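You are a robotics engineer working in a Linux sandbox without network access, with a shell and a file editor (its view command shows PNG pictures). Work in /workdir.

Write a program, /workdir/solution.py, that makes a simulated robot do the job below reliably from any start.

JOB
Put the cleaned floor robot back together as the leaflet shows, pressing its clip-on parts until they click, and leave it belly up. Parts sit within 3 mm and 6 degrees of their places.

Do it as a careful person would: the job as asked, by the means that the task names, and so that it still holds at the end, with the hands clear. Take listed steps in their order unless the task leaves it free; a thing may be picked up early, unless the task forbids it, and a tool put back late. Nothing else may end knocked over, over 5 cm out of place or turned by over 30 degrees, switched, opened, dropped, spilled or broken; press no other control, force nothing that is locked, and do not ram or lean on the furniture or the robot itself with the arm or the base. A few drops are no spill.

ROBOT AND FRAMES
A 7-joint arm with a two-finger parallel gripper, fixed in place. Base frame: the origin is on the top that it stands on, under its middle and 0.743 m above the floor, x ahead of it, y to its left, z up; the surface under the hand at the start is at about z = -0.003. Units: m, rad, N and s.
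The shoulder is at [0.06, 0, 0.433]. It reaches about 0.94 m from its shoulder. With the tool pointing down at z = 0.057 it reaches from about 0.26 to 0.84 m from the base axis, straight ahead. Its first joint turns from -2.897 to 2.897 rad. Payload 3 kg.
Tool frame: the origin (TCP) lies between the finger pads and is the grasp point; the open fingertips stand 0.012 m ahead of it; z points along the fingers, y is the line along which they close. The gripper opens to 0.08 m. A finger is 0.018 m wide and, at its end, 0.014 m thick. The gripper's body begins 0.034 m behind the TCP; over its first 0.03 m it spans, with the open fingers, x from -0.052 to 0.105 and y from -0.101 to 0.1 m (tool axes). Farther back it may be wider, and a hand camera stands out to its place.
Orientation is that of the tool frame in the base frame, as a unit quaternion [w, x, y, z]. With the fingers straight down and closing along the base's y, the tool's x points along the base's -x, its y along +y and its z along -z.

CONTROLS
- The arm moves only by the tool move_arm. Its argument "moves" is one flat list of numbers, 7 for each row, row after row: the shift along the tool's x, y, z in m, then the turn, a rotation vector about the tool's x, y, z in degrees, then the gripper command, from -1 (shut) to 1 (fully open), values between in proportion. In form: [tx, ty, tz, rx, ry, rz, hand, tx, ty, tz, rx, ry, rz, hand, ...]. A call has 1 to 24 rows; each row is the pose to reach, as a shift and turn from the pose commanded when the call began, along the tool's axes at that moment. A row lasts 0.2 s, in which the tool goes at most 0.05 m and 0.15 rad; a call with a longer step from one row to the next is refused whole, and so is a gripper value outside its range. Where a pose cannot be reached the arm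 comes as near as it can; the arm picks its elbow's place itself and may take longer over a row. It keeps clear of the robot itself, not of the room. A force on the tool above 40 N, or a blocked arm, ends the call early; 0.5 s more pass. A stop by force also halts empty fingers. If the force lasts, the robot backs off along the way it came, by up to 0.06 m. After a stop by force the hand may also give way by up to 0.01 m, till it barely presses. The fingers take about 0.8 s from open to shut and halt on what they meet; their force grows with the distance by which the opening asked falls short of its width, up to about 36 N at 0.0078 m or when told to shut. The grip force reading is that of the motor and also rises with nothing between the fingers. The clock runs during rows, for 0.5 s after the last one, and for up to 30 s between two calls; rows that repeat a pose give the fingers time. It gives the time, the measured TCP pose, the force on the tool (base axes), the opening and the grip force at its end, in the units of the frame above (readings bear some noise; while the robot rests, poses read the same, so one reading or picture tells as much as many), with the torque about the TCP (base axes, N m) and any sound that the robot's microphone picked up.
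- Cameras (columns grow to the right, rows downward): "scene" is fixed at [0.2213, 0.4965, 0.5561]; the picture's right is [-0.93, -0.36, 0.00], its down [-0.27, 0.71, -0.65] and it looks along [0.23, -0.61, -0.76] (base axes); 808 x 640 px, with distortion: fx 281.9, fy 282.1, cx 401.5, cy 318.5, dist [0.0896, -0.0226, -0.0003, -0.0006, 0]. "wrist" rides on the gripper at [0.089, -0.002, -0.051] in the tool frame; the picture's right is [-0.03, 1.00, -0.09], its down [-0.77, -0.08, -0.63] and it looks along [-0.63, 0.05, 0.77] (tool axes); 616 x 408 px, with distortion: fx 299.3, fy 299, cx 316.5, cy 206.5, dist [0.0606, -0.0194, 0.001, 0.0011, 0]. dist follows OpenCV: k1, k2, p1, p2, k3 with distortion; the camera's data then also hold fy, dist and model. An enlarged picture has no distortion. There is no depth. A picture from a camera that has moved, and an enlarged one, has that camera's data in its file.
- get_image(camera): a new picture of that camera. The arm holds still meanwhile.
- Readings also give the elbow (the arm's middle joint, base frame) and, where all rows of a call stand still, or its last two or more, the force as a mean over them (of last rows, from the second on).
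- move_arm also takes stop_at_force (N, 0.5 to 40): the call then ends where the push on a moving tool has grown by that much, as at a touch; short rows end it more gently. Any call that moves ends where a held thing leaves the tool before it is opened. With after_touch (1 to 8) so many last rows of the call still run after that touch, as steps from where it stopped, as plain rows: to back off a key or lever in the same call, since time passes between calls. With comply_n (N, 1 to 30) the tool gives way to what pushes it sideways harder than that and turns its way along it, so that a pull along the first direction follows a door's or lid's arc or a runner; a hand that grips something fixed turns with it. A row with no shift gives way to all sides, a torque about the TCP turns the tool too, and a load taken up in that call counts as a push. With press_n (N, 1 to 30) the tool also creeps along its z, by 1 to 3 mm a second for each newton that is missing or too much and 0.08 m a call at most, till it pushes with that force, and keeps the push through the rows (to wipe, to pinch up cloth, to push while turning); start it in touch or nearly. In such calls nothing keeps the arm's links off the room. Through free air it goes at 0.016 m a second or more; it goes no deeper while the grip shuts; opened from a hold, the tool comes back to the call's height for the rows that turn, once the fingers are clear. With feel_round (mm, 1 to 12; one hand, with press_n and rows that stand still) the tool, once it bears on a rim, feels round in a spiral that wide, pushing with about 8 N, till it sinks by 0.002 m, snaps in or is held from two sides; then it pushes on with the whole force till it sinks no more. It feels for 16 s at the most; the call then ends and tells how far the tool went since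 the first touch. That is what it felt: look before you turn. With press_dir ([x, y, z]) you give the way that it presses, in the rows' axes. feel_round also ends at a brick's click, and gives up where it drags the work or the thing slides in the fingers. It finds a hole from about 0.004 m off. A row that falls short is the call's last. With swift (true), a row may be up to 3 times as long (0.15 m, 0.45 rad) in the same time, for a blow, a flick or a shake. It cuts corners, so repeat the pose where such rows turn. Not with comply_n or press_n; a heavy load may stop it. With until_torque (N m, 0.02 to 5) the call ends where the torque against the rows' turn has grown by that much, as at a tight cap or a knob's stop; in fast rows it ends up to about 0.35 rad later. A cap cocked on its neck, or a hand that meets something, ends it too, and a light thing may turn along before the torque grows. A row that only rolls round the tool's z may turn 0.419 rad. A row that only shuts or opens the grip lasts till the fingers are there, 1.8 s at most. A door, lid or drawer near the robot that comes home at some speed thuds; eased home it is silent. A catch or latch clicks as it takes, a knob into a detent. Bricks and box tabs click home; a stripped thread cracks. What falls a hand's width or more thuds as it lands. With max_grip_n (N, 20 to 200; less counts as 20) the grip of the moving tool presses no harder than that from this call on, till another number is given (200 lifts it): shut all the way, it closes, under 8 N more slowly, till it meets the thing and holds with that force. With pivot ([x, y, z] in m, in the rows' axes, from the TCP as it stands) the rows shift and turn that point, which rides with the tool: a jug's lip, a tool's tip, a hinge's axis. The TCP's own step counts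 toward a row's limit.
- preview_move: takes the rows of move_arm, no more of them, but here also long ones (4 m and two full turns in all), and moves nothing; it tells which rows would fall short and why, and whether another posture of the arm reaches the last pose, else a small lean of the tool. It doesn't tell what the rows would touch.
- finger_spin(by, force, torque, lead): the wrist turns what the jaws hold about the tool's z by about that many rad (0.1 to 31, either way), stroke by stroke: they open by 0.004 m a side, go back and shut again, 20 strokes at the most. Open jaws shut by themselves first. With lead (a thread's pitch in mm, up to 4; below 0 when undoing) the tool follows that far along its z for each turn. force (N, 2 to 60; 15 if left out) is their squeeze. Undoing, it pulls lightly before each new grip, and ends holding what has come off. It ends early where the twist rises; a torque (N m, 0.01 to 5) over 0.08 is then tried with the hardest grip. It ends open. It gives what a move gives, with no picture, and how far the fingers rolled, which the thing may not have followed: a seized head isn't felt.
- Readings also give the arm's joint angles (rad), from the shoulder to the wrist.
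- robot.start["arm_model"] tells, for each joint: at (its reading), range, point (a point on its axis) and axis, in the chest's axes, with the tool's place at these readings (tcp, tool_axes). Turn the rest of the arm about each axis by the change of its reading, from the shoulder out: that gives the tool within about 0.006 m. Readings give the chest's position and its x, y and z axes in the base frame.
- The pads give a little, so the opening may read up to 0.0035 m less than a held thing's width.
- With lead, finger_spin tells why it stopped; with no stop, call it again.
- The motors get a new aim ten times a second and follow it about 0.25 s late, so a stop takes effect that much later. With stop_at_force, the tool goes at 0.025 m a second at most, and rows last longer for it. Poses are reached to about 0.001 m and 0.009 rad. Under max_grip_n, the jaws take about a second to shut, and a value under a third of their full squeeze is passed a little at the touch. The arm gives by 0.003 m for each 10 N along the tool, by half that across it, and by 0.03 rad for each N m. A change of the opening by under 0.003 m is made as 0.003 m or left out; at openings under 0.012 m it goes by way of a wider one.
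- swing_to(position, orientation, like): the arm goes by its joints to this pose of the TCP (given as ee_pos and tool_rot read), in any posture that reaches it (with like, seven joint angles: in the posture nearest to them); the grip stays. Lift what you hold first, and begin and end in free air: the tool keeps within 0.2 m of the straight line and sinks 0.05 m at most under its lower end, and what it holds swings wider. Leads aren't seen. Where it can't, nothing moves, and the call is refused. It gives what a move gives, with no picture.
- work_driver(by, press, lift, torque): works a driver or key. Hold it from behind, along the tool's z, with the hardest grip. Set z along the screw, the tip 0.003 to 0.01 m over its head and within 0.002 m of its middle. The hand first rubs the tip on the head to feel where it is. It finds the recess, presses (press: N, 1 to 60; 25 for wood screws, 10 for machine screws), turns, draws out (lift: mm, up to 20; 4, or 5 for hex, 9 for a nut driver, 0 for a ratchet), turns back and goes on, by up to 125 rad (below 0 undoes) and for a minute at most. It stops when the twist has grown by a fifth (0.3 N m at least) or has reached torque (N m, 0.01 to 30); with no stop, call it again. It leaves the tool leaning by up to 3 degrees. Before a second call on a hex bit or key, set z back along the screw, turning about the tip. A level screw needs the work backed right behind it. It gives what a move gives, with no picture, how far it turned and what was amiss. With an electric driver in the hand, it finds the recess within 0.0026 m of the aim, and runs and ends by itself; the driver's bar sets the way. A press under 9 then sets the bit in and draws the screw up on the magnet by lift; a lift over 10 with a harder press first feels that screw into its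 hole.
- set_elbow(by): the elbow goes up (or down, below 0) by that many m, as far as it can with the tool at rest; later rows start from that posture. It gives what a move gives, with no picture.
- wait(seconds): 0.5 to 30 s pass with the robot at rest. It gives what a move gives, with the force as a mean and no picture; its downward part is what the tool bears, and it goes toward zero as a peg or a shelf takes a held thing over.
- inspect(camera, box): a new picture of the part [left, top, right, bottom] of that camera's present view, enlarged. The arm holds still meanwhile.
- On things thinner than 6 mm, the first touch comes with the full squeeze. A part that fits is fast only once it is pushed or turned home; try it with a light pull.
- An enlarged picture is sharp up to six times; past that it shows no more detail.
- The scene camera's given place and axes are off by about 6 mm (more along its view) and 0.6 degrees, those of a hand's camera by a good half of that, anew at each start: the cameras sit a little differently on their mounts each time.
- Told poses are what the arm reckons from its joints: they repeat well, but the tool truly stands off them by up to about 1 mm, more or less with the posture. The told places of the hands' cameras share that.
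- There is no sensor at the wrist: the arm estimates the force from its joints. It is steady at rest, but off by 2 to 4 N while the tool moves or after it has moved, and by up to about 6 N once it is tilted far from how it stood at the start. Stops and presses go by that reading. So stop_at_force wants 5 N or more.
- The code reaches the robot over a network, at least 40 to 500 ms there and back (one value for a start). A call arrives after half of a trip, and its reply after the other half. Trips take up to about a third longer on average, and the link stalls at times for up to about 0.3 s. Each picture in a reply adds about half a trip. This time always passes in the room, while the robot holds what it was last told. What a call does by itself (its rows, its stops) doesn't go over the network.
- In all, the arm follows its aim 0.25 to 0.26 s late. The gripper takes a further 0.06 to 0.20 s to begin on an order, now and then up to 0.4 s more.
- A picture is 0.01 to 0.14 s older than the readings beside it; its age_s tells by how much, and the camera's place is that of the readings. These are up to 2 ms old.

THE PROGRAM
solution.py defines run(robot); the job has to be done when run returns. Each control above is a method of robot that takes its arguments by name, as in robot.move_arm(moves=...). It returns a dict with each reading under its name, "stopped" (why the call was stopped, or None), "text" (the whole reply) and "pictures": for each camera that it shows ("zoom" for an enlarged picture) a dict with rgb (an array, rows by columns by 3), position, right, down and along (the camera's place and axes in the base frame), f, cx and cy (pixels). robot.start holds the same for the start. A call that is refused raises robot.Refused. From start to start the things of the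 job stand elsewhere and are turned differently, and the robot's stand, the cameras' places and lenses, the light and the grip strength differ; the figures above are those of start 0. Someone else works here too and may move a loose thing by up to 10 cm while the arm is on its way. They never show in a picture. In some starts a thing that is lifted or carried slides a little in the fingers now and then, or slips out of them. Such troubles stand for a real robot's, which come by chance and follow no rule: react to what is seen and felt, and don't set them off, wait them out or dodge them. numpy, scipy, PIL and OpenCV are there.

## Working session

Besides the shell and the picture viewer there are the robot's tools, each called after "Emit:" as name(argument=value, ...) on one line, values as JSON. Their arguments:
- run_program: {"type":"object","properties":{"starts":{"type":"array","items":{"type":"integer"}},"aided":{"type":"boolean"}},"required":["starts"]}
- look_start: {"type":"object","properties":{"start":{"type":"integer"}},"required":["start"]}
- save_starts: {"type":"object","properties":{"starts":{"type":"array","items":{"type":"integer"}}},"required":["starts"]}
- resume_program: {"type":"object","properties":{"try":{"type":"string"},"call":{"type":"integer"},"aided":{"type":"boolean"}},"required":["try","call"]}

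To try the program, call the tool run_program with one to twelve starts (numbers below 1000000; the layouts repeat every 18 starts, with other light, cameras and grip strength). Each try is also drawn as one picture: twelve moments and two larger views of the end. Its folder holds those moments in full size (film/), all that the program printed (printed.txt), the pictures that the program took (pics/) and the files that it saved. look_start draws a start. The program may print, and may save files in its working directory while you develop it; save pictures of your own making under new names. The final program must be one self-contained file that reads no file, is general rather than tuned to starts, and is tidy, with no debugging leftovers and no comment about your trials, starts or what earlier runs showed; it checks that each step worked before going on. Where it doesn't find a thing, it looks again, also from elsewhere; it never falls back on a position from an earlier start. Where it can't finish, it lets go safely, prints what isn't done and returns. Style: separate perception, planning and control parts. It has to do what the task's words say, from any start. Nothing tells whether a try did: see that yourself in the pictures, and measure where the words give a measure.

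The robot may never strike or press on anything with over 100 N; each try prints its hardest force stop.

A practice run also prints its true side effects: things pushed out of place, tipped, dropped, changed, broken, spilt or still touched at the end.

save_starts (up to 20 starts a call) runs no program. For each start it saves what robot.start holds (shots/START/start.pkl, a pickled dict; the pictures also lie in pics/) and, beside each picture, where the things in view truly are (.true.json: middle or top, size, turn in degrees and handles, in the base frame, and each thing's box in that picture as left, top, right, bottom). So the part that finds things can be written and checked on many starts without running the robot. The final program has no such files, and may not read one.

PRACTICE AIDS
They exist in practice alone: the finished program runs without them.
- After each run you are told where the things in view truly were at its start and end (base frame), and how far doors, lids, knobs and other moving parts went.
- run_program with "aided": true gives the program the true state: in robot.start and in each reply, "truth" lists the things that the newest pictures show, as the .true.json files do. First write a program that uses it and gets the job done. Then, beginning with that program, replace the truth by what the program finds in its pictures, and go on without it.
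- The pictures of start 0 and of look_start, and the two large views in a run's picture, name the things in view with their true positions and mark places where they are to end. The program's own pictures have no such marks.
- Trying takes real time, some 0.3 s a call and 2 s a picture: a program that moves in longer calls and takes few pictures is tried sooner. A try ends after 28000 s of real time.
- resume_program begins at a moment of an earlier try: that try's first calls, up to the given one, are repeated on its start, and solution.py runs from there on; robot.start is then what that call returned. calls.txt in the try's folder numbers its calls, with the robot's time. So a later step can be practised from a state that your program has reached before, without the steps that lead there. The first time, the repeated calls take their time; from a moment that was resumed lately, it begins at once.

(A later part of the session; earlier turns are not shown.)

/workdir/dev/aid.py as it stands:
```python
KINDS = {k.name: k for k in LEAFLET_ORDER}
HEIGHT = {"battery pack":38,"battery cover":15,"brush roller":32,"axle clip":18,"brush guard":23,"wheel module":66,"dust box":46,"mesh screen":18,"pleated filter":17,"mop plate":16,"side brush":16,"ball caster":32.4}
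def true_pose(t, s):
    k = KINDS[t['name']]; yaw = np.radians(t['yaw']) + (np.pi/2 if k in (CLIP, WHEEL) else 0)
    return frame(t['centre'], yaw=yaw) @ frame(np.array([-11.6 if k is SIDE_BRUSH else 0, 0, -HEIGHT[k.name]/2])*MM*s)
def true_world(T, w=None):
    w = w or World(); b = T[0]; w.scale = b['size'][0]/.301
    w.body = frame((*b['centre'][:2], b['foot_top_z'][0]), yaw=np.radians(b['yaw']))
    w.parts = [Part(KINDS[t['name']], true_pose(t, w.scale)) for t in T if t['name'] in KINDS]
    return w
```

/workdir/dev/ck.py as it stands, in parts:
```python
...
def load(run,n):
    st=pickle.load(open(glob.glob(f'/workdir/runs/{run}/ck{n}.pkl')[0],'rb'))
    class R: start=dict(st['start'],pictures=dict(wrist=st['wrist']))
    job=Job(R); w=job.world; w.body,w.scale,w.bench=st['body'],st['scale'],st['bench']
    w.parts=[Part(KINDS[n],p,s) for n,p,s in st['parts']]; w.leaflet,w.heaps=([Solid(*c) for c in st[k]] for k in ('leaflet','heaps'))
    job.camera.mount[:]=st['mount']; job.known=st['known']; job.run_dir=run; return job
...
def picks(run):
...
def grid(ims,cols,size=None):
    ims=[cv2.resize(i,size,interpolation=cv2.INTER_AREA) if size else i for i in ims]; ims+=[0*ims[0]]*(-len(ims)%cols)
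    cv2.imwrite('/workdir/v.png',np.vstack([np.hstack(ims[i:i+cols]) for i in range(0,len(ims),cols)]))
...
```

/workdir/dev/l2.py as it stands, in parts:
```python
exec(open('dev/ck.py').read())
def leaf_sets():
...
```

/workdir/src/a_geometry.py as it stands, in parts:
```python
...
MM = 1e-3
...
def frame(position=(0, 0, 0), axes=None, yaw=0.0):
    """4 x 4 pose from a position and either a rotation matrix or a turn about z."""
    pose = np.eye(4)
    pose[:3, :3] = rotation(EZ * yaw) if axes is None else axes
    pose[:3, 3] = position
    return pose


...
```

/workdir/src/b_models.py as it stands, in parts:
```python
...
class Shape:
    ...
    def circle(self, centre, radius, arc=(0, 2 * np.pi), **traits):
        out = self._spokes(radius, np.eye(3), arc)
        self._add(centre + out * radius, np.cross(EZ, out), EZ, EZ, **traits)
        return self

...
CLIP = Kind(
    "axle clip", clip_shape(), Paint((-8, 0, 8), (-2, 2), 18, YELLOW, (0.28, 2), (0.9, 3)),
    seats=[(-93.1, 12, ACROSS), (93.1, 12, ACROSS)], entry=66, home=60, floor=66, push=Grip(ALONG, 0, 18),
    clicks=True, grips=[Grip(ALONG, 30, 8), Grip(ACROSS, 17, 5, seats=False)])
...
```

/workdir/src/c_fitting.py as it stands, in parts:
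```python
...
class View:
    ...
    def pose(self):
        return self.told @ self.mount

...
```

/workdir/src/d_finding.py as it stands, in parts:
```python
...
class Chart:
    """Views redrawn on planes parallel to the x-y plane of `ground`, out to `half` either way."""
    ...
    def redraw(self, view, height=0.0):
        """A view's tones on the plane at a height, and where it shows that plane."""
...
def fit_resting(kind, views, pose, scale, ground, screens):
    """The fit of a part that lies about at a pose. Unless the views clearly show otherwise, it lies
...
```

View /workdir/v.png

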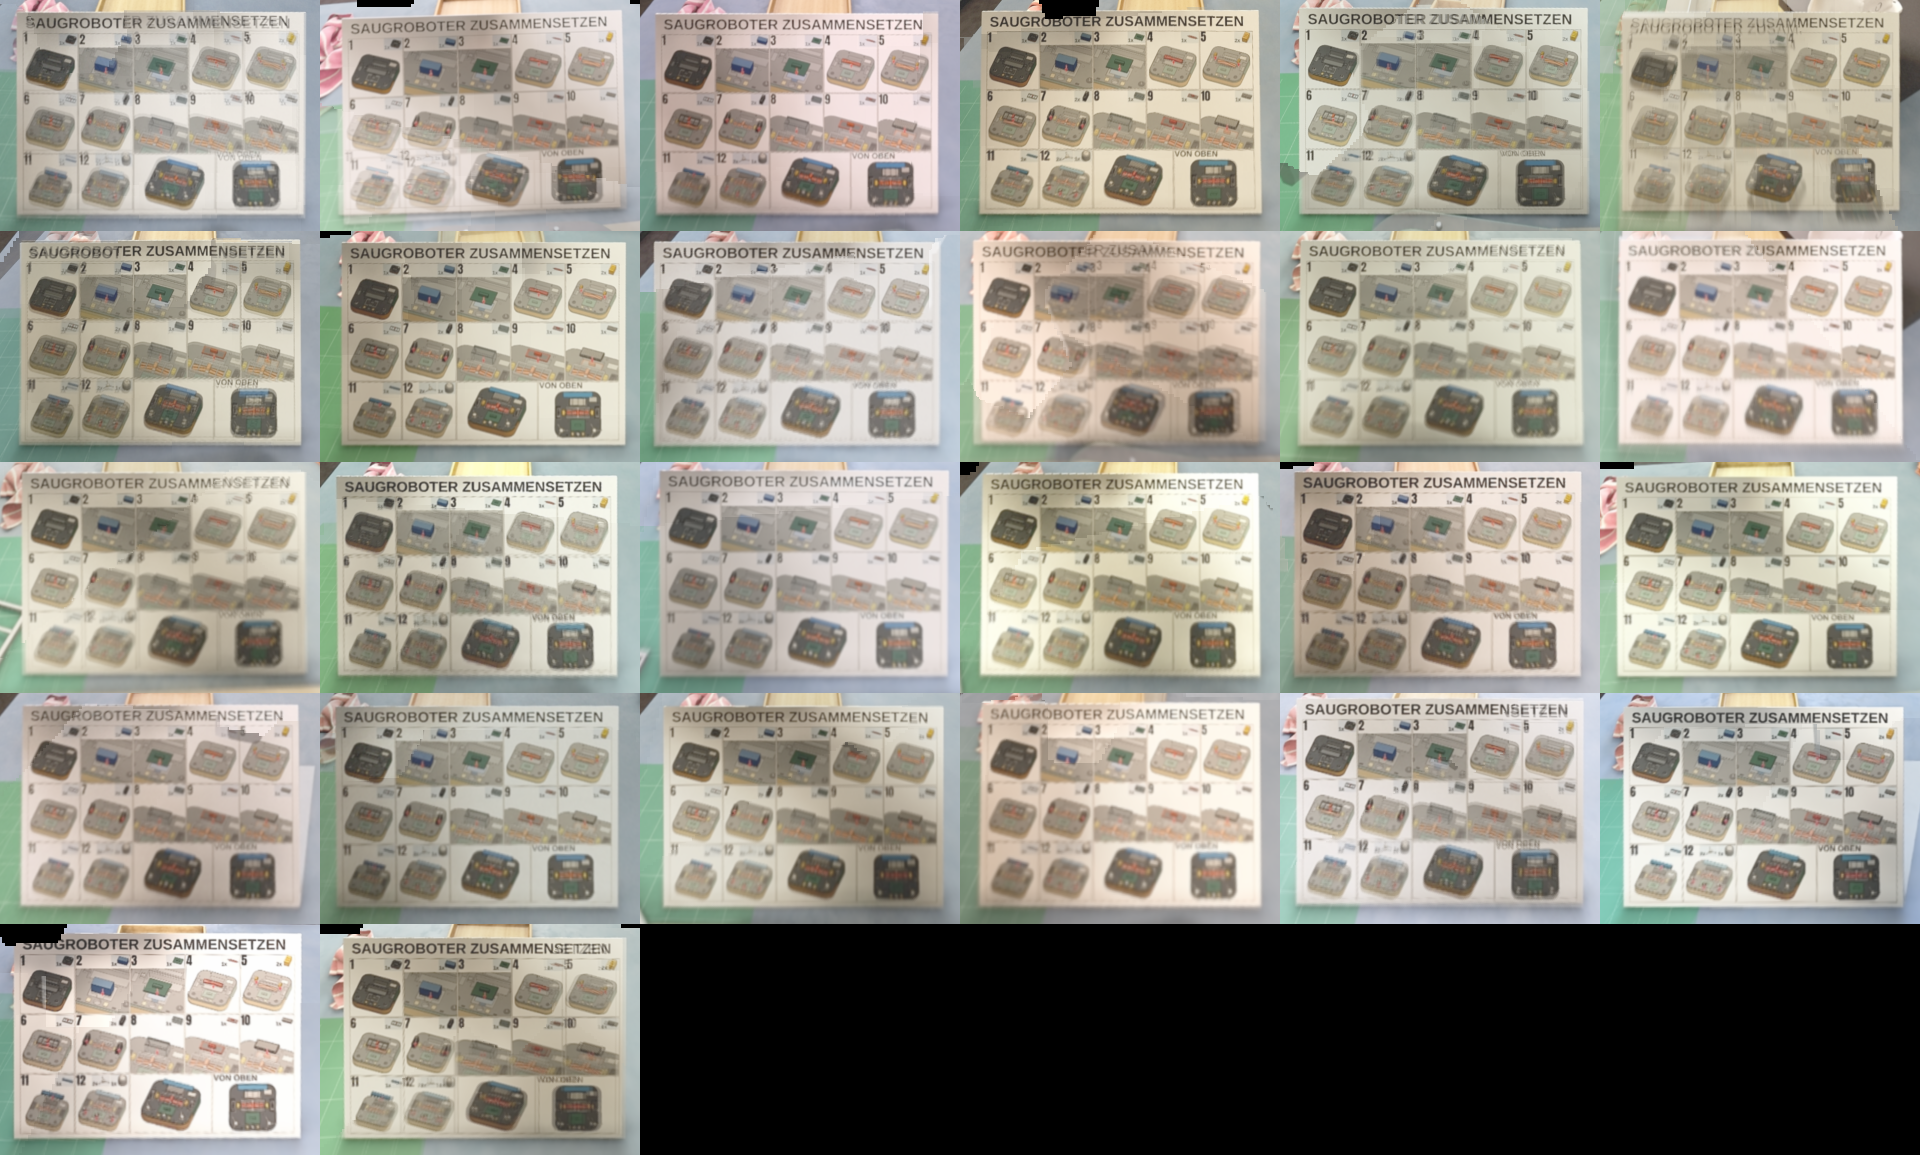

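```bash
cd /workdir && ./lg 025_start2 'roller|survey' 150 | head -12; echo; ./lg 025_start8 . 150 | grep -A28 'grasp mesh' | head -40; echo; ./lg 025_start13 . 150 | grep -B8 -A4 'axle clip the jaws'
```

```text
64 71: examined brush roller 0.77 0.793 1 {-0.8 0.3 1.5|-180 t0}  #3
64 71: surveyed 15 7 
137 204: examined brush roller 0.646 0.695 1 {-1.1 1.0 1.6|179 t0}  #17
144 211: examined brush roller 0.637 0.685 1 {-0.9 1.0 1.6|179 t0}  #18
146 213: examined brush roller 0.647 0.705 1 {-0.5 0.9 2.0|179 t0}  #19
170 236: examined brush roller 0.644 0.695 1 {-1.0 0.9 1.6|179 t0}  #20
172 238: examined brush roller 0.656 0.712 1 {-0.7 0.5 1.9|179 t0}  #21
177 243: spotted brush roller 0.862 {-1.4 0.8 -2.3|-179 t0} 
208 269: examined brush roller 0.663 0.694 1 {-0.7 3.1 0.4|-180 t2}  #22
215 275: examined brush roller 0.637 0.686 1 {-1.2 1.0 0.8|179 t0}  #23
217 277: examined brush roller 0.649 0.706 1 {-0.7 0.6 1.6|179 t0}  #24
241 298: examined brush roller 0.645 0.695 1 {-0.9 1.0 1.5|179 t0}  #25

282 460: grasp mesh screen 0.154 0 True 0.00792 0.024 
284 465: confirm 0.987 0.989 1 {-0.3 1.0 -0.7|-1 t0}  #49
288 472: gripped 0.0071 0.00792 [-0.2 0.2 0.2] 
290 473: in hand 0.995 0.49 <0.3 -0.3 0.3|0 0.1 0.2> {-0.7 0.9 -0.7|-1 t0}  #50
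294 478: in hand 0.992 0.487 <0 0 0|-0.2 0.1 -0.1> {-0.5 0.3 -0.9|-1 t0}  #51
294 478: body 0.982 0.0484 <-0.5 -1.3 -0.6|0 0.1 -0.2> 2  #52
296 484:   at 71.23 for 71 [-0.7 -0.8 1.3] 
296 484: release at 71.23 0 
297 486:   ~ moved mesh screen [0 0 -20] 0 
301 492:   > stopped in row 12: touch 
302 494:   > stopped in row 4: touch 
302 494: pushed mesh screen 2.39 [-0.2 -0.8 1.3] 
305 498:   > stopped in row 6: touch 
306 502:   > stopped in row 18: touch 
306 502: pushed mesh screen 2.39 [-1.4 0.9 3.9] 
307 504: TROUBLE mesh screen it does not go home 
314 513: relocated 0.94 <-0.3 -0.3 0.3|0.2 -0.1 0>  #53
314 513: ---- checkpoint 
316 515: examined mesh screen 0.601 1 0.0986 {0 4.7 13.9|-0 t0}  #54
376 581: examined mesh screen 0.521 0.521 1 {-532.3 -435.8 -51.5|85 t0}  #55
436 647: examined mesh screen 0.507 0.507 1 {-532.3 -435.6 -51.5|85 t0}  #56
438 655: examined mesh screen 0.454 0.454 1 {-533.5 -396.0 -51.5|76 t0}  #57
438 655: TROUBLE mesh screen it is nowhere to be seen 
443 665: relocated 0.938 <0.2 -0.1 -0.2|0 0 0>  #58
443 665: ---- checkpoint 
503 729: examined mesh screen 0.503 0.503 1 {-529.8 -422.6 -51.7|81 t0}  #59
505 736: examined mesh screen 0.478 0.478 0.931 {-538.5 -417.7 -52.0|81 t0}  #60
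566 808: examined mesh screen 0.536 0.536 1 {-532.3 -436.2 -51.6|85 t0}  #61
626 875: examined mesh screen 0.538 0.538 1 {-532.5 -438.0 -51.7|85 t0}  #62

128 225: pushed brush roller -0.81 [0.8 -1.1 2.2] 
129 226: SEATED brush roller 0 {0.5 0.5 1.3|0 t0} 
129 226: ---- checkpoint 
133 233: examined axle clip 0.985 0.985 1 {0.8 0.6 0.2|-1 t0}  #17
133 233: grasp axle clip 0.0414 0 True 0.0277 0.044 
135 238: confirm 0.984 0.991 1 {0.5 0.5 0.4|-1 t0}  #18
137 241:   ~ moved axle clip [54 -6 0] 4 
139 245: gripped 0 0.0277 [0.4 -1.4 1.9] 
139 245: TROUBLE axle clip the jaws did not shut on it 
147 257: relocated 0.889 <-0.1 0.2 -0.4|-0.1 -0.1 0>  #19
147 257: ---- checkpoint 
150 264: examined axle clip 0.983 0.983 0.836 {0.7 0.8 -0.2|-0 t0}  #20
150 264: grasp axle clip 0.346 0 True 0.0277 0.044 
```

```bash
cd /workdir && ./lg 025_start13 . 150 | grep -A82 'SEATED mop' | grep -v checkpoint
```

```text
362 648: SEATED mop plate 1 {0.5 0.6 1.0|0 t0} 
365 654: examined side brush 0.948 0.948 1 {0.3 1.1 1.1|0 t0}  #66
365 654: grasp side brush 0.00816 0 True 0.0221 0.038 
367 658: confirm 0.954 0.96 0.941 {0.3 1.1 0.9|0 t0}  #67
371 665: gripped 0.0208 0.0221 [-0.8 -1 1.9] 
373 667: in hand 0.966 0.49 <-1.1 0.4 0.5|-0.2 -0.3 0.2> {0.9 -0.1 -0.6|0 t0}  #68
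375 673: in hand 0.934 0.533 <-0.1 0.1 0.2|0.1 -0.2 -0.3> {0.8 -0.8 0.1|1 t1}  #69
375 673: body 0.924 0.0804 <0.5 0.1 -0.2|0 0 0> 1  #70
377 678:   at 72.28 for 72.2 [0.4 -1.4 1] 
379 682:   > heard: snap | stopped in row 10: touch 
379 682:   at 67.4 for 67.3 [0.4 -4.4 2.3] 
379 682:   at 67.4 for 67.3 [0.4 -4.4 2.3] 
380 682: in hand 0.96 0.485 <0.4 -0.1 -0.3|0 -1.0 0> {0.5 -1.0 0.1|0 t1}  #71
380 682: askew -0.0589 
380 682: release at 67.75 1 
382 687: SEATED side brush 1 {0.1 -0.6 -0.3|0 t0} 
385 693: examined side brush 0.964 0.964 1 {0.3 -0.6 0.8|-0 t0}  #72
385 693: grasp side brush 0.201 0 True 0.0221 0.038 
387 700: confirm 0.967 0.97 0.941 {0.2 -0.6 0.6|-0 t0}  #73
391 708: gripped 0.0208 0.0221 [0.4 -1.4 1.4] 
393 710: in hand 0.965 0.497 <-0.3 0.2 -0.2|-0.5 0.8 0.1> {0.4 -0.2 0|-1 t1}  #74
394 712:   refusal it found no way there; nothing moved 
394 712: refused [1.09 0.271 -0.019 2.91 -0.126 -0.044 -3.27] [0.575 0.379 0.257 2.65 2.61 -0.161 0.637] 
395 715:   > heard: thud | stopped: the held thing left the tool 
395 715: TROUBLE side brush it slipped out of the fingers 
402 727: relocated 0.959 <-0.5 0.1 0|0 -0.1 0>  #75
407 730: spotted side brush 0.972 {-1.4 0.2 1.3|0 t3} 
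409 735: examined side brush 0.937 0.943 1 {-2.7 1.7 0.3|-0 t9}  #76
409 735: grasp side brush 0.321 0.0865 True 0.0221 0.038 
411 741: confirm 0.887 0.863 0.839 {-0.8 -0.5 6.4|0 t0}  #77
415 749:   ~ moved side brush [-2 4 0] 20 
415 749: gripped 0 0.0221 [0.8 -0.7 3.8] 
415 749: TROUBLE side brush the jaws did not shut on it 
422 761: relocated 0.974 <0.3 -0.1 0|0 -0.1 0>  #78
424 764: examined side brush 0.961 0.963 1 {-2.4 1.5 0.8|-0 t11}  #79
424 764: grasp side brush 0.862 0.322 True 0.0221 0.038 
426 771: confirm 0.88 0.857 0.848 {-0.8 -0.8 6.4|0 t0}  #80
430 780:   ~ moved side brush [-4 -1 0] -22 
430 780: gripped 0.0195 0.0221 [-0.9 -1.7 1.2] 
431 781:   > stopped in row 2: the held thing left the tool 
431 781: TROUBLE side brush it slipped out of the fingers 
438 792: relocated 0.966 <-0.2 0 -0.1|0 0 0>  #81
443 796: spotted side brush 0.978 {-0.7 -1.1 1.4|0 t0} 
445 800: examined side brush 0.933 0.941 1 {-2.2 0.2 0.4|-0 t7}  #82
445 800: grasp side brush 0.206 0 True 0.0221 0.038 
447 809: confirm 0.89 0.88 0.843 {-0.7 -1.1 6.3|0 t1}  #83
451 816:   ~ moved side brush [5 6 1] 25 
451 816: gripped 0.0195 0.0221 [0.5 -2.3 0.6] 
453 818: in hand 0.869 0.594 <3.7 0 2.2|-0.3 -4.4 -24.5> {2.5 -1.1 3.0|-1 t3}  #84
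455 822:   refusal it found no way there; nothing moved 
455 822: refused [0.627 0.302 0.021 2.79 -0.103 0.047 -3.33] [0.498 0.332 0.298 2.71 2.59 -0.0778 0.00565] 
456 826:   refusal it found no way there; nothing moved 
456 826: refused [0.536 0.318 0.185 2.75 1.24 -0.026 -1.67] [0.498 0.332 0.298 2.71 2.59 -0.0778 0.00565] 
457 828:   > stopped: the held thing left the tool 
457 828: TROUBLE side brush it slipped out of the fingers 
464 838: relocated 0.976 <0 -0.2 0.1|0 0 0>  #85
638 1044: TROUBLE side brush it is nowhere to be seen 
643 1054: relocated 0.969 <0.1 0.1 -0.2|0 0 0>  #86
817 1262: TROUBLE side brush it is nowhere to be seen 
822 1272: relocated 0.971 <-0.1 0 0.2|0 0 0>  #87
996 1484: TROUBLE side brush it is nowhere to be seen 
1001 1494: relocated 0.977 <0 -0.1 -0.1|0 0 0>  #88
1175 1710: TROUBLE side brush it is nowhere to be seen 
1180 1720: relocated 0.974 <-0.2 -0.1 -0.1|0.1 0 0>  #89
1354 1931: TROUBLE side brush it is nowhere to be seen 
1359 1941: relocated 0.972 <0.1 0.1 0|0 0 0>  #90
1533 2154: TROUBLE side brush it is nowhere to be seen 
1538 2164: relocated 0.977 <0 0.1 0|0 0 0>  #91
1712 2371: TROUBLE side brush it is nowhere to be seen 
1717 2382: relocated 0.978 <0 -0.1 0|0 0 0>  #92
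```

```bash
cd /workdir && python3 - <<'E'
import cv2,numpy as np
L=[('025_start2',17),('025_start2',3),('025_start8',54),('025_start13',76),('025_start13',77),('025_start13',85)]
ims=[cv2.imread(f'runs/{r}/fit{n:03d}.jpg') for r,n in L]
ims=[cv2.resize(i,(int(i.shape[1]*400/i.shape[0]),400)) for i in ims]
rows=[np.hstack(ims[:3]),np.hstack(ims[3:5]),ims[5]]; W=min(1900,max(r.shape[1] for r in rows))
cv2.imwrite('v.png',np.vstack([np.pad(r,((0,0),(0,max(0,W-r.shape[1])),(0,0)))[:,:W] for r in rows]))
E
for s in 6 10 15; do echo == $s; ./lg 025_start$s . 170 | grep -E -B4 'TROUBLE|limit' | grep -vE 'relocated|checkpoint' | head -40; done
```

```text
== 6
355 579: examined mop plate 0.847 0.847 1 {-0.7 0.8 -0.7|1 t0}  #58
355 579: grasp mop plate 0.0667 0.00103 True 0.031 0.047 
357 585: confirm 0.918 0.901 1 {-0.4 2.2 0.5|0 t9}  #59
360 591:   > stopped in row 7: touch 
360 591: TROUBLE mop plate the fingers met something 
--
372 607: examined mop plate 0.946 0.946 1 {-1.3 2.3 -1.7|0 t8}  #61
372 607: grasp mop plate 1.25 0.728 True 0.031 0.04 
374 613: confirm 0.924 0.9 1 {-0.6 2.2 -0.6|0 t8}  #62
377 619:   > stopped in row 6: the force on the tool passed its limit at 40 N (the readings are from after the stop) 
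377 619: TROUBLE mop plate the fingers met something 
== 10
74 134: refused [-0.368 0.442 0.04 2.67 -2.35 0.216 0.668] [-0.416 0.476 0.0751 2.73 -2.66 0.0744 0.744] 
75 135:   refusal it found no way there; nothing moved 
75 135: refused [-0.394 0.461 0.059 2.7 -2.5 0.143 0.703] [-0.416 0.476 0.0751 2.73 -2.66 0.0744 0.744] 
76 137:   refusal it found no way there; nothing moved 
76 137: TROUBLE battery pack the arm refuses the way 
--
113 239: refused [-0.323 0.463 0.117 2.75 -2.27 0.063 0.536] [-0.324 0.475 0.0799 2.74 -2.66 0.0786 0.843] 
114 241:   refusal it found no way there; nothing moved 
114 241: refused [-0.377 0.468 0.129 2.75 -2.43 0.084 0.628] [-0.324 0.475 0.0799 2.74 -2.66 0.0786 0.843] 
114 241:   refusal it found no way there; nothing moved 
114 241: TROUBLE battery pack the arm refuses the way 
--
125 271: refused [-0.33 0.463 0.113 2.75 -2.29 0.07 0.55] [-0.324 0.475 0.08 2.74 -2.66 0.0786 0.843] 
126 273:   refusal it found no way there; nothing moved 
126 273: refused [-0.368 0.469 0.12 2.75 -2.44 0.087 0.641] [-0.324 0.475 0.08 2.74 -2.66 0.0786 0.843] 
126 273:   refusal it found no way there; nothing moved 
126 273: TROUBLE battery pack the arm refuses the way 
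--
137 314: refused [0.962 0.377 -0.958 2.8 -2.53 -0.138 1] [0.64 0.426 -0.632 2.77 -2.53 -0.0386 1] 
138 316:   refusal it found no way there; nothing moved 
138 316: refused [0.805 0.403 -0.808 2.79 -2.5 -0.089 0.958] [0.64 0.426 -0.632 2.77 -2.53 -0.0386 1] 
139 317:   refusal it found no way there; nothing moved 
139 317: TROUBLE battery pack the arm refuses the way 
--
160 376: refused [-0.429 0.412 0.452 2.79 2.41 0.031 -0.84] [-0.746 0.355 0.721 2.8 2.51 -0.0988 -0.993] 
160 376:   refusal it found no way there; nothing moved 
160 376: refused [-0.429 0.412 0.452 2.79 2.41 0.031 -0.84] [-0.588 0.384 0.586 2.79 2.46 -0.0339 -0.916] 
160 376:   refusal it found no way there; nothing moved 
160 376: TROUBLE battery pack the arm refuses the way 
--
468 924: confirm 0.95 0.958 0.936 {-0.4 0.2 -0.5|0 t0}  #83
470 928:   ~ moved side brush [8 63 0] 0 
471 930:   ~ moved side brush [2 12 0] 0 
472 931: gripped 0 0.0238 [0.6 0.4 0.6] 
472 931: TROUBLE side brush the jaws did not shut on it 
--
550 1068: body 0.936 0.074 <-0.7 -0.1 -0.1|-0.1 0.1 0> 1  #102
552 1073:   at 60.77 for 61 [0.6 0.2 0] 
553 1075: release at 56.14 0 
558 1082:   > stopped in row 6: touch 
== 15
274 380: refused [2.02 0.668 -0.344 2.6 0.037 -0.225 0.956] [2.19 0.766 -0.499 2.6 -0.0926 -0.345 1.14] 
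275 381:   refusal it found no way there; nothing moved 
275 381: refused [2.09 0.71 -0.384 2.6 0.075 -0.281 0.963] [2.19 0.766 -0.499 2.6 -0.0926 -0.345 1.14] 
275 381:   refusal it found no way there; nothing moved 
275 381: TROUBLE brush guard the arm refuses the way 
```

View /workdir/v.png

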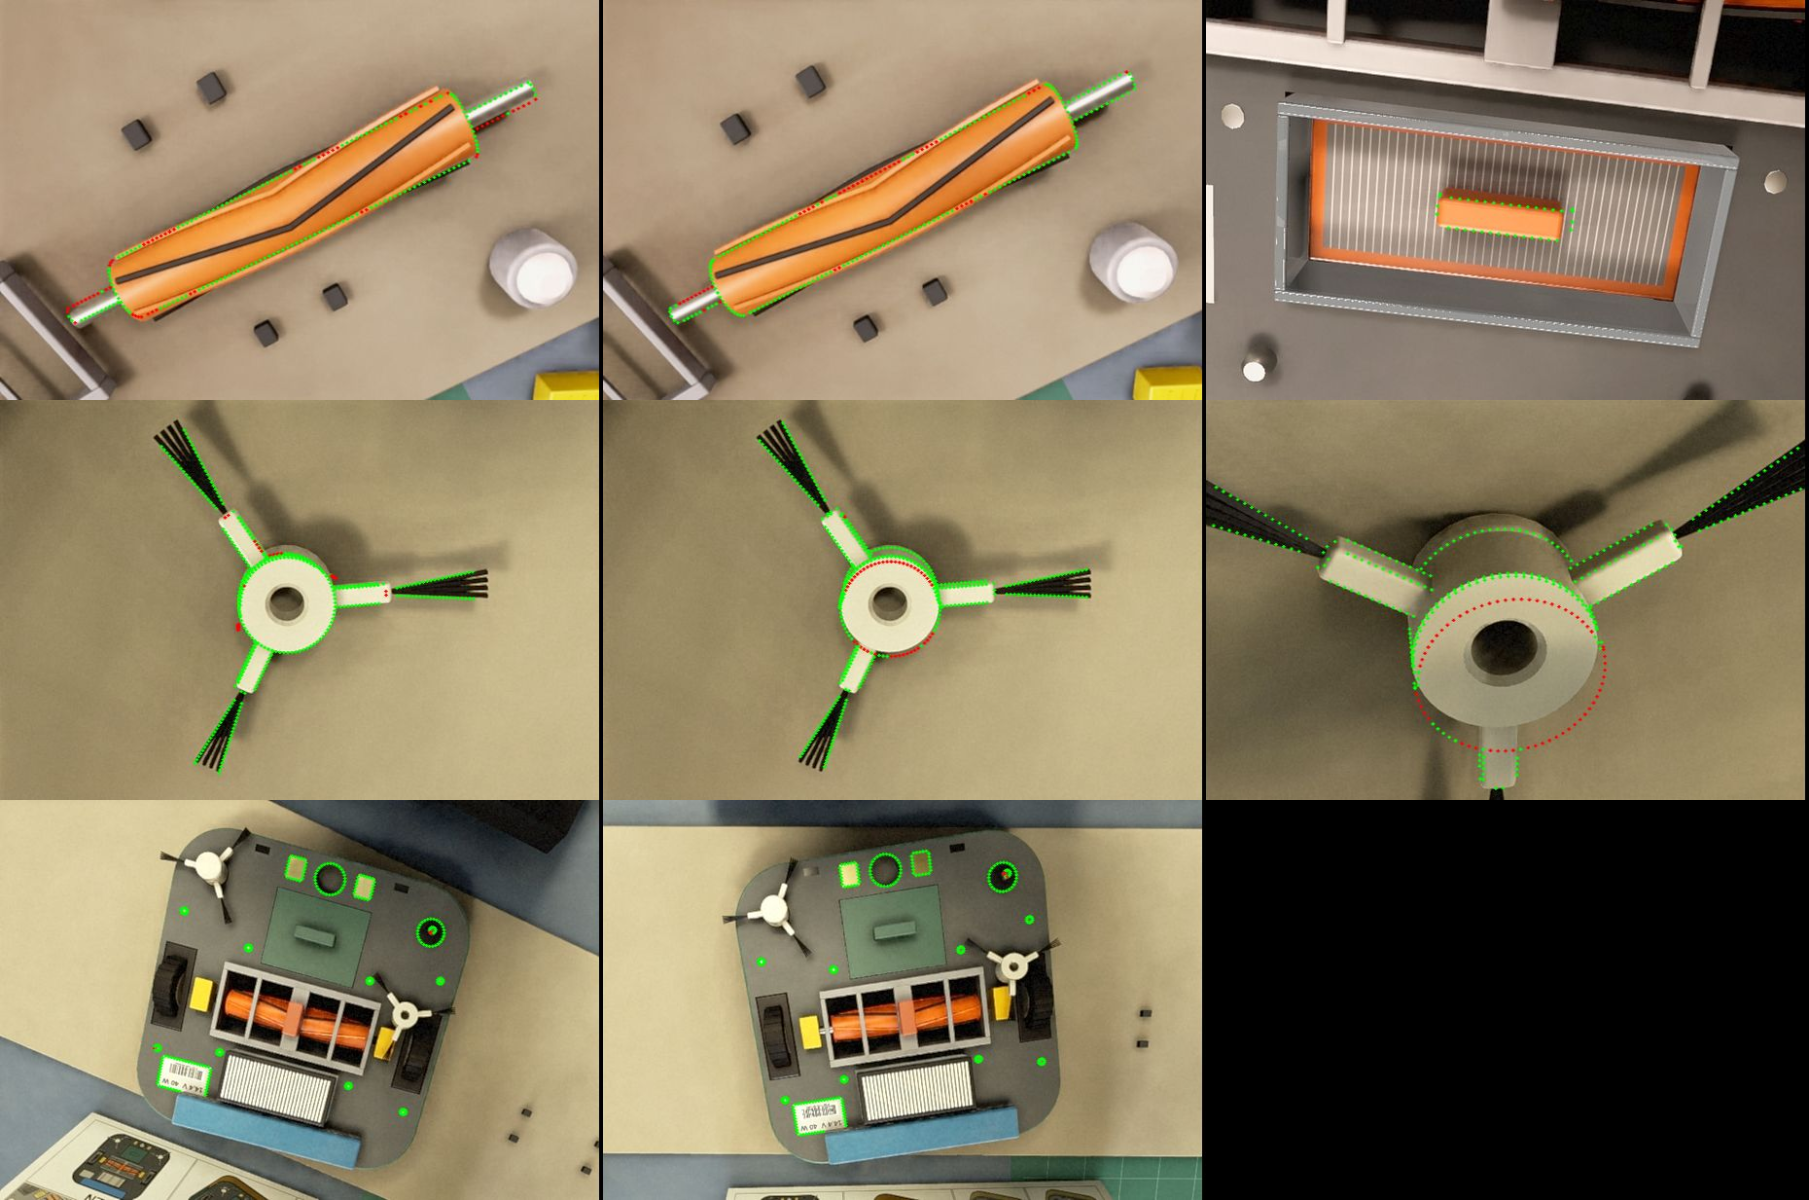

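```bash
cd /workdir && grep -h pushed runs/02[0-5]*/log.txt | awk '{k=$4" "$5; a[k]=a[k]" "$6} END{for(k in a) print k, a[k]}'; python3 - <<'E'
exec(open('dev/ck.py').read())
ims=[]
for s in (41,44,49):
    for i,(name,t,P,m,sc,b) in enumerate(pickle.load(open(f'runs/023_start{s}/toppled.pkl','rb'))):
        if t['tilt']>20 and P:
            print(s,i,name,t['tilt'],len(P),end='; ')
            for p in P[:2]:
                im=p['rgb'][:,:,::-1].copy(); cv2.putText(im,f"{s}/{i} {t['tilt']}",(10,50),0,1.5,(0,0,255),3); ims.append(im)
grid(ims,6,(320,213))
E
```

```text
pleated filter  69.83 71.06 71.29 70.98 70.71 1.56 2.03 1.83 0.852 1.08 1.62 1.41 1.86 1.97 0.49
mop plate  59.64 59.85 66.28 73.22 73.43 66.09 65.8 0.734 -0.0956 -0.223 0.759 0.592 0.873 1.16 -0.831
ball caster  53.32 54.73 54.09 54.09 0.157 0.995 0.0399 1.13 0.99 1.28 1.2 -0.147
brush roller  39.39 40.55 40.93 40.23 40.26 -0.132 0.452 -0.628 -0.81 0.364 0.402 0.533 0.474 -0.717 1.07
battery pack  22.5 23.33 23.84 23.21 22.75 -1.05 -0.634 -2.01 -1.87 -0.931 -0.829 -0.618 -0.954 -0.871 -2.36 -0.0386
dust box  29.01 30.08 30.74 29.94 29.63 0.507 1 0.0991 0.23 0.797 0.803 1.32 0.901 -0.513 0.987
axle clip  60.93 65.14 65.14
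mesh screen  49.92 50.91 51.3 50.86 50.66 1.26 1.84 1.05 0.542 1.35 1.54 2.05 1.85 2.3 1.99 0.439 2.39 2.39
wheel module  20.31 20.58 22.12 22.29 22.61 22.7 21.89 21.44 21.67 21.81 0.164 0.246 0.771 0.767 -0.107 -0.265 -0.0425 -0.181 0.693 1.16 0.327 0.799 0.744 1.08 0.836 0.801 -0.367 -0.325 1.51 1.8
41 0 axle clip 90 3; 41 1 battery pack 86 3; 41 2 ball caster 91 3; 41 3 side brush 180 3; 41 4 wheel module 90 3; 41 6 mesh screen 54 3; 41 7 pleated filter 90 3; 44 0 axle clip 90 3; 44 1 battery pack 90 3; 44 2 ball caster 91 3; 44 7 pleated filter 90 3; 44 11 axle clip 90 3; 49 0 axle clip 90 3; 49 3 side brush 180 3; 49 6 mesh screen 23 3; 49 11 axle clip 90 3; 
```

View /workdir/v.png

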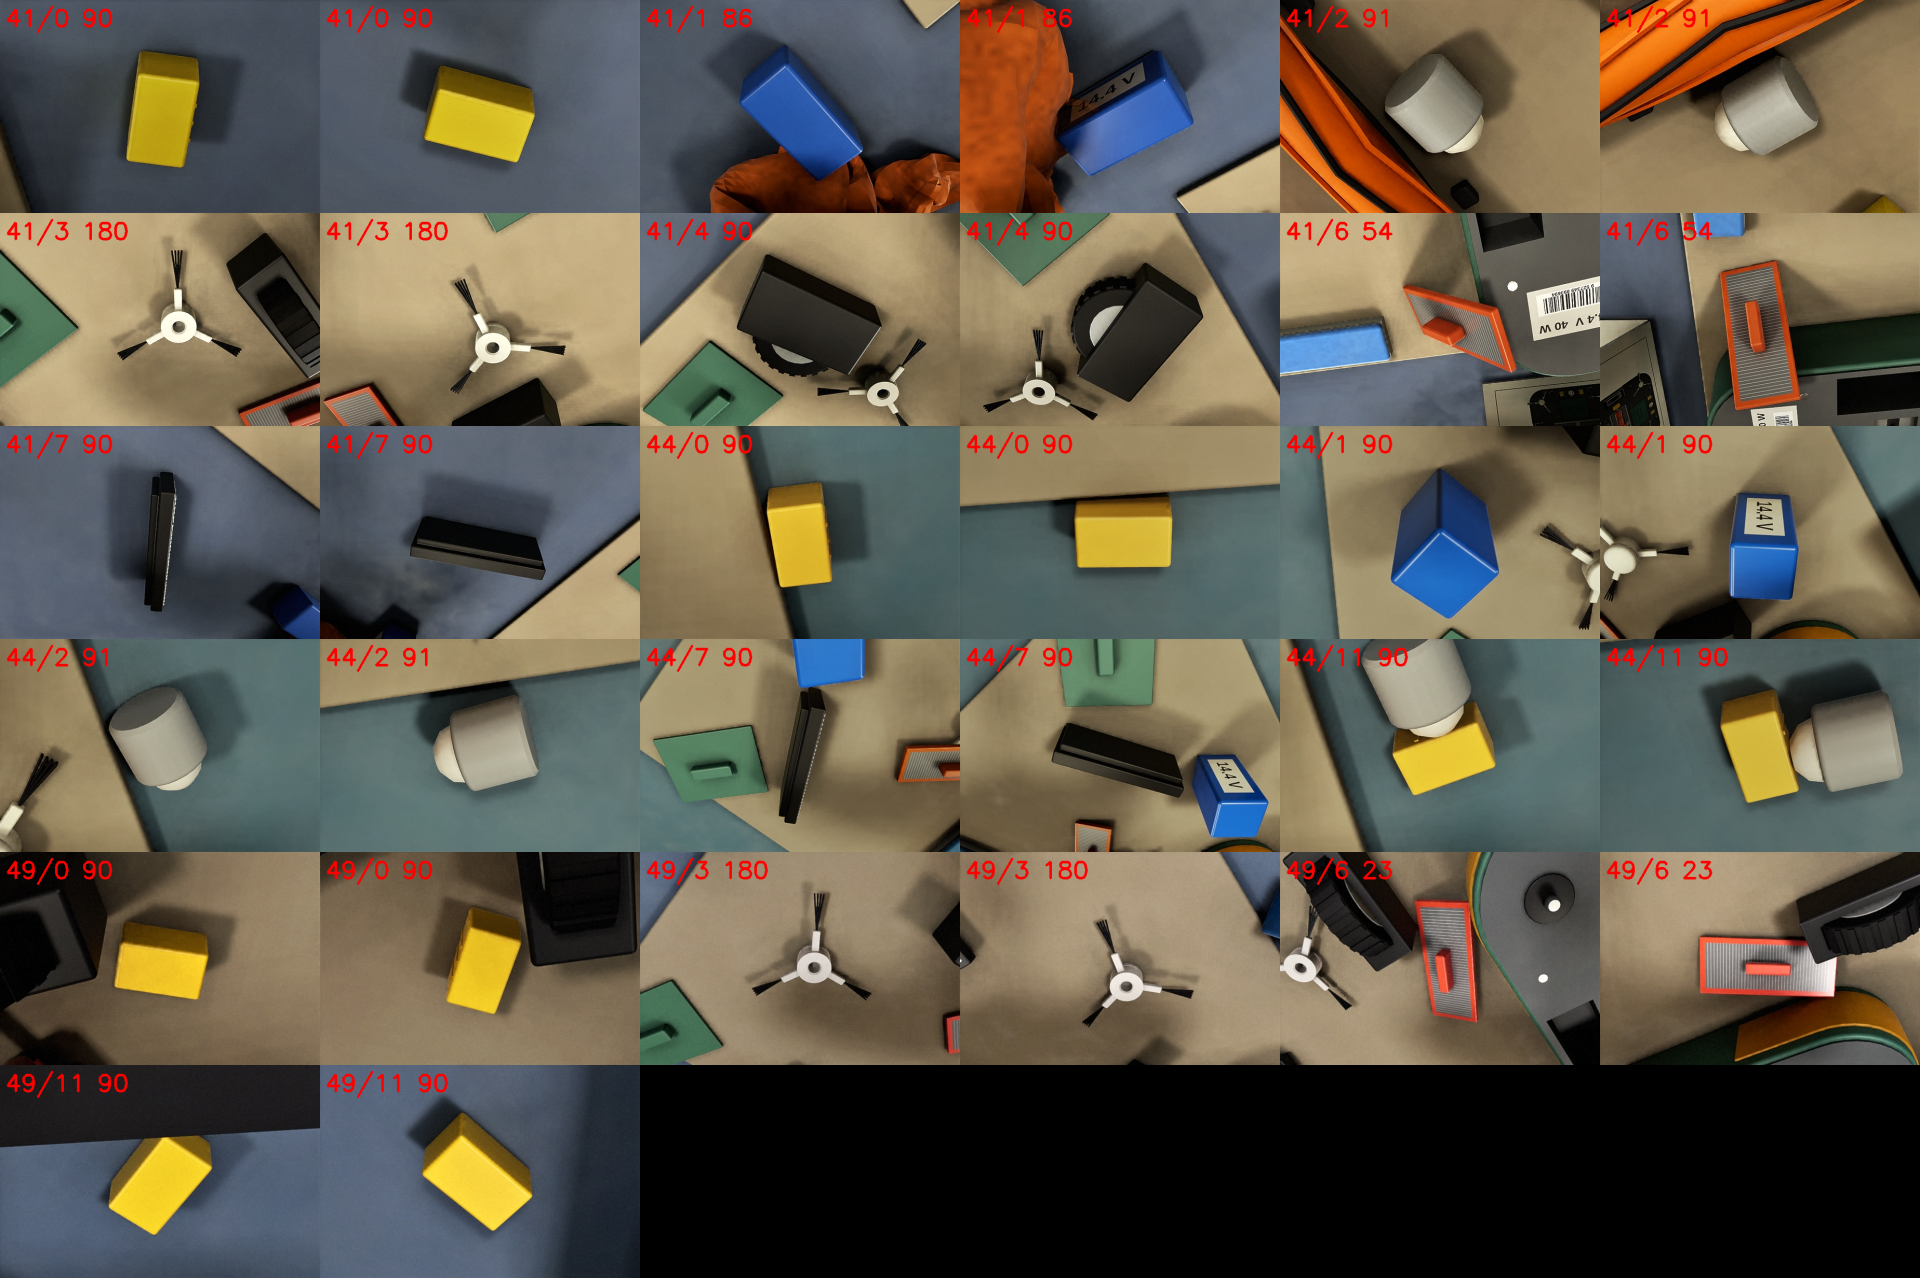

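```bash
cd /workdir && ./lg 025_start10 . 170 | awk '$1>=552 && $1<=562'; python3 - <<'E'
exec(open('dev/ck.py').read())
ims=[]
def ortho(v,pose,z,sc,half=(.02,.015),cell=.0001):
    ch=Chart([v],pose@frame((0,0,z*MM*sc)),(half[0]*sc,half[1]*sc),cell*sc); t,s=ch.redraw(v); im=(255*t**1.5).astype(np.uint8)[::-1,:,::-1].copy()
    h,w=im.shape[:2]
    for x in range(-40,41,5):
        for y in range(-40,41,5): cv2.circle(im,(int(w/2+x*MM/cell),int(h/2+y*MM/cell)),1,(255,0,0),-1)
    return im
for run in ('025_start11','025_start16'):
  for job,part,A,B,n in picks(run):
    if part.kind is CLIP:
        w=job.world; f=fit_resting(CLIP,A+B,part.pose,w.scale,w.body[2,3],[])
        ims+=[ortho(A[0],f.pose,18,w.scale),ortho(B[0],f.pose,18,w.scale)]
grid(ims,4,(400,300))
E
```

```text
552 1073:   at 60.77 for 61 [0.6 0.2 0] 
553 1075: release at 56.14 0 
558 1082:   > stopped in row 6: touch 
559 1086:   > heard: snap | stopped in row 15: the force on the tool passed its limit at 40 N (the readings are from after the stop) 
559 1086: pushed ball caster 0.995 [0 0.7 -0.5] 
560 1087: SEATED ball caster 1 {0.2 0.3 -0.9|11 t0} 
```

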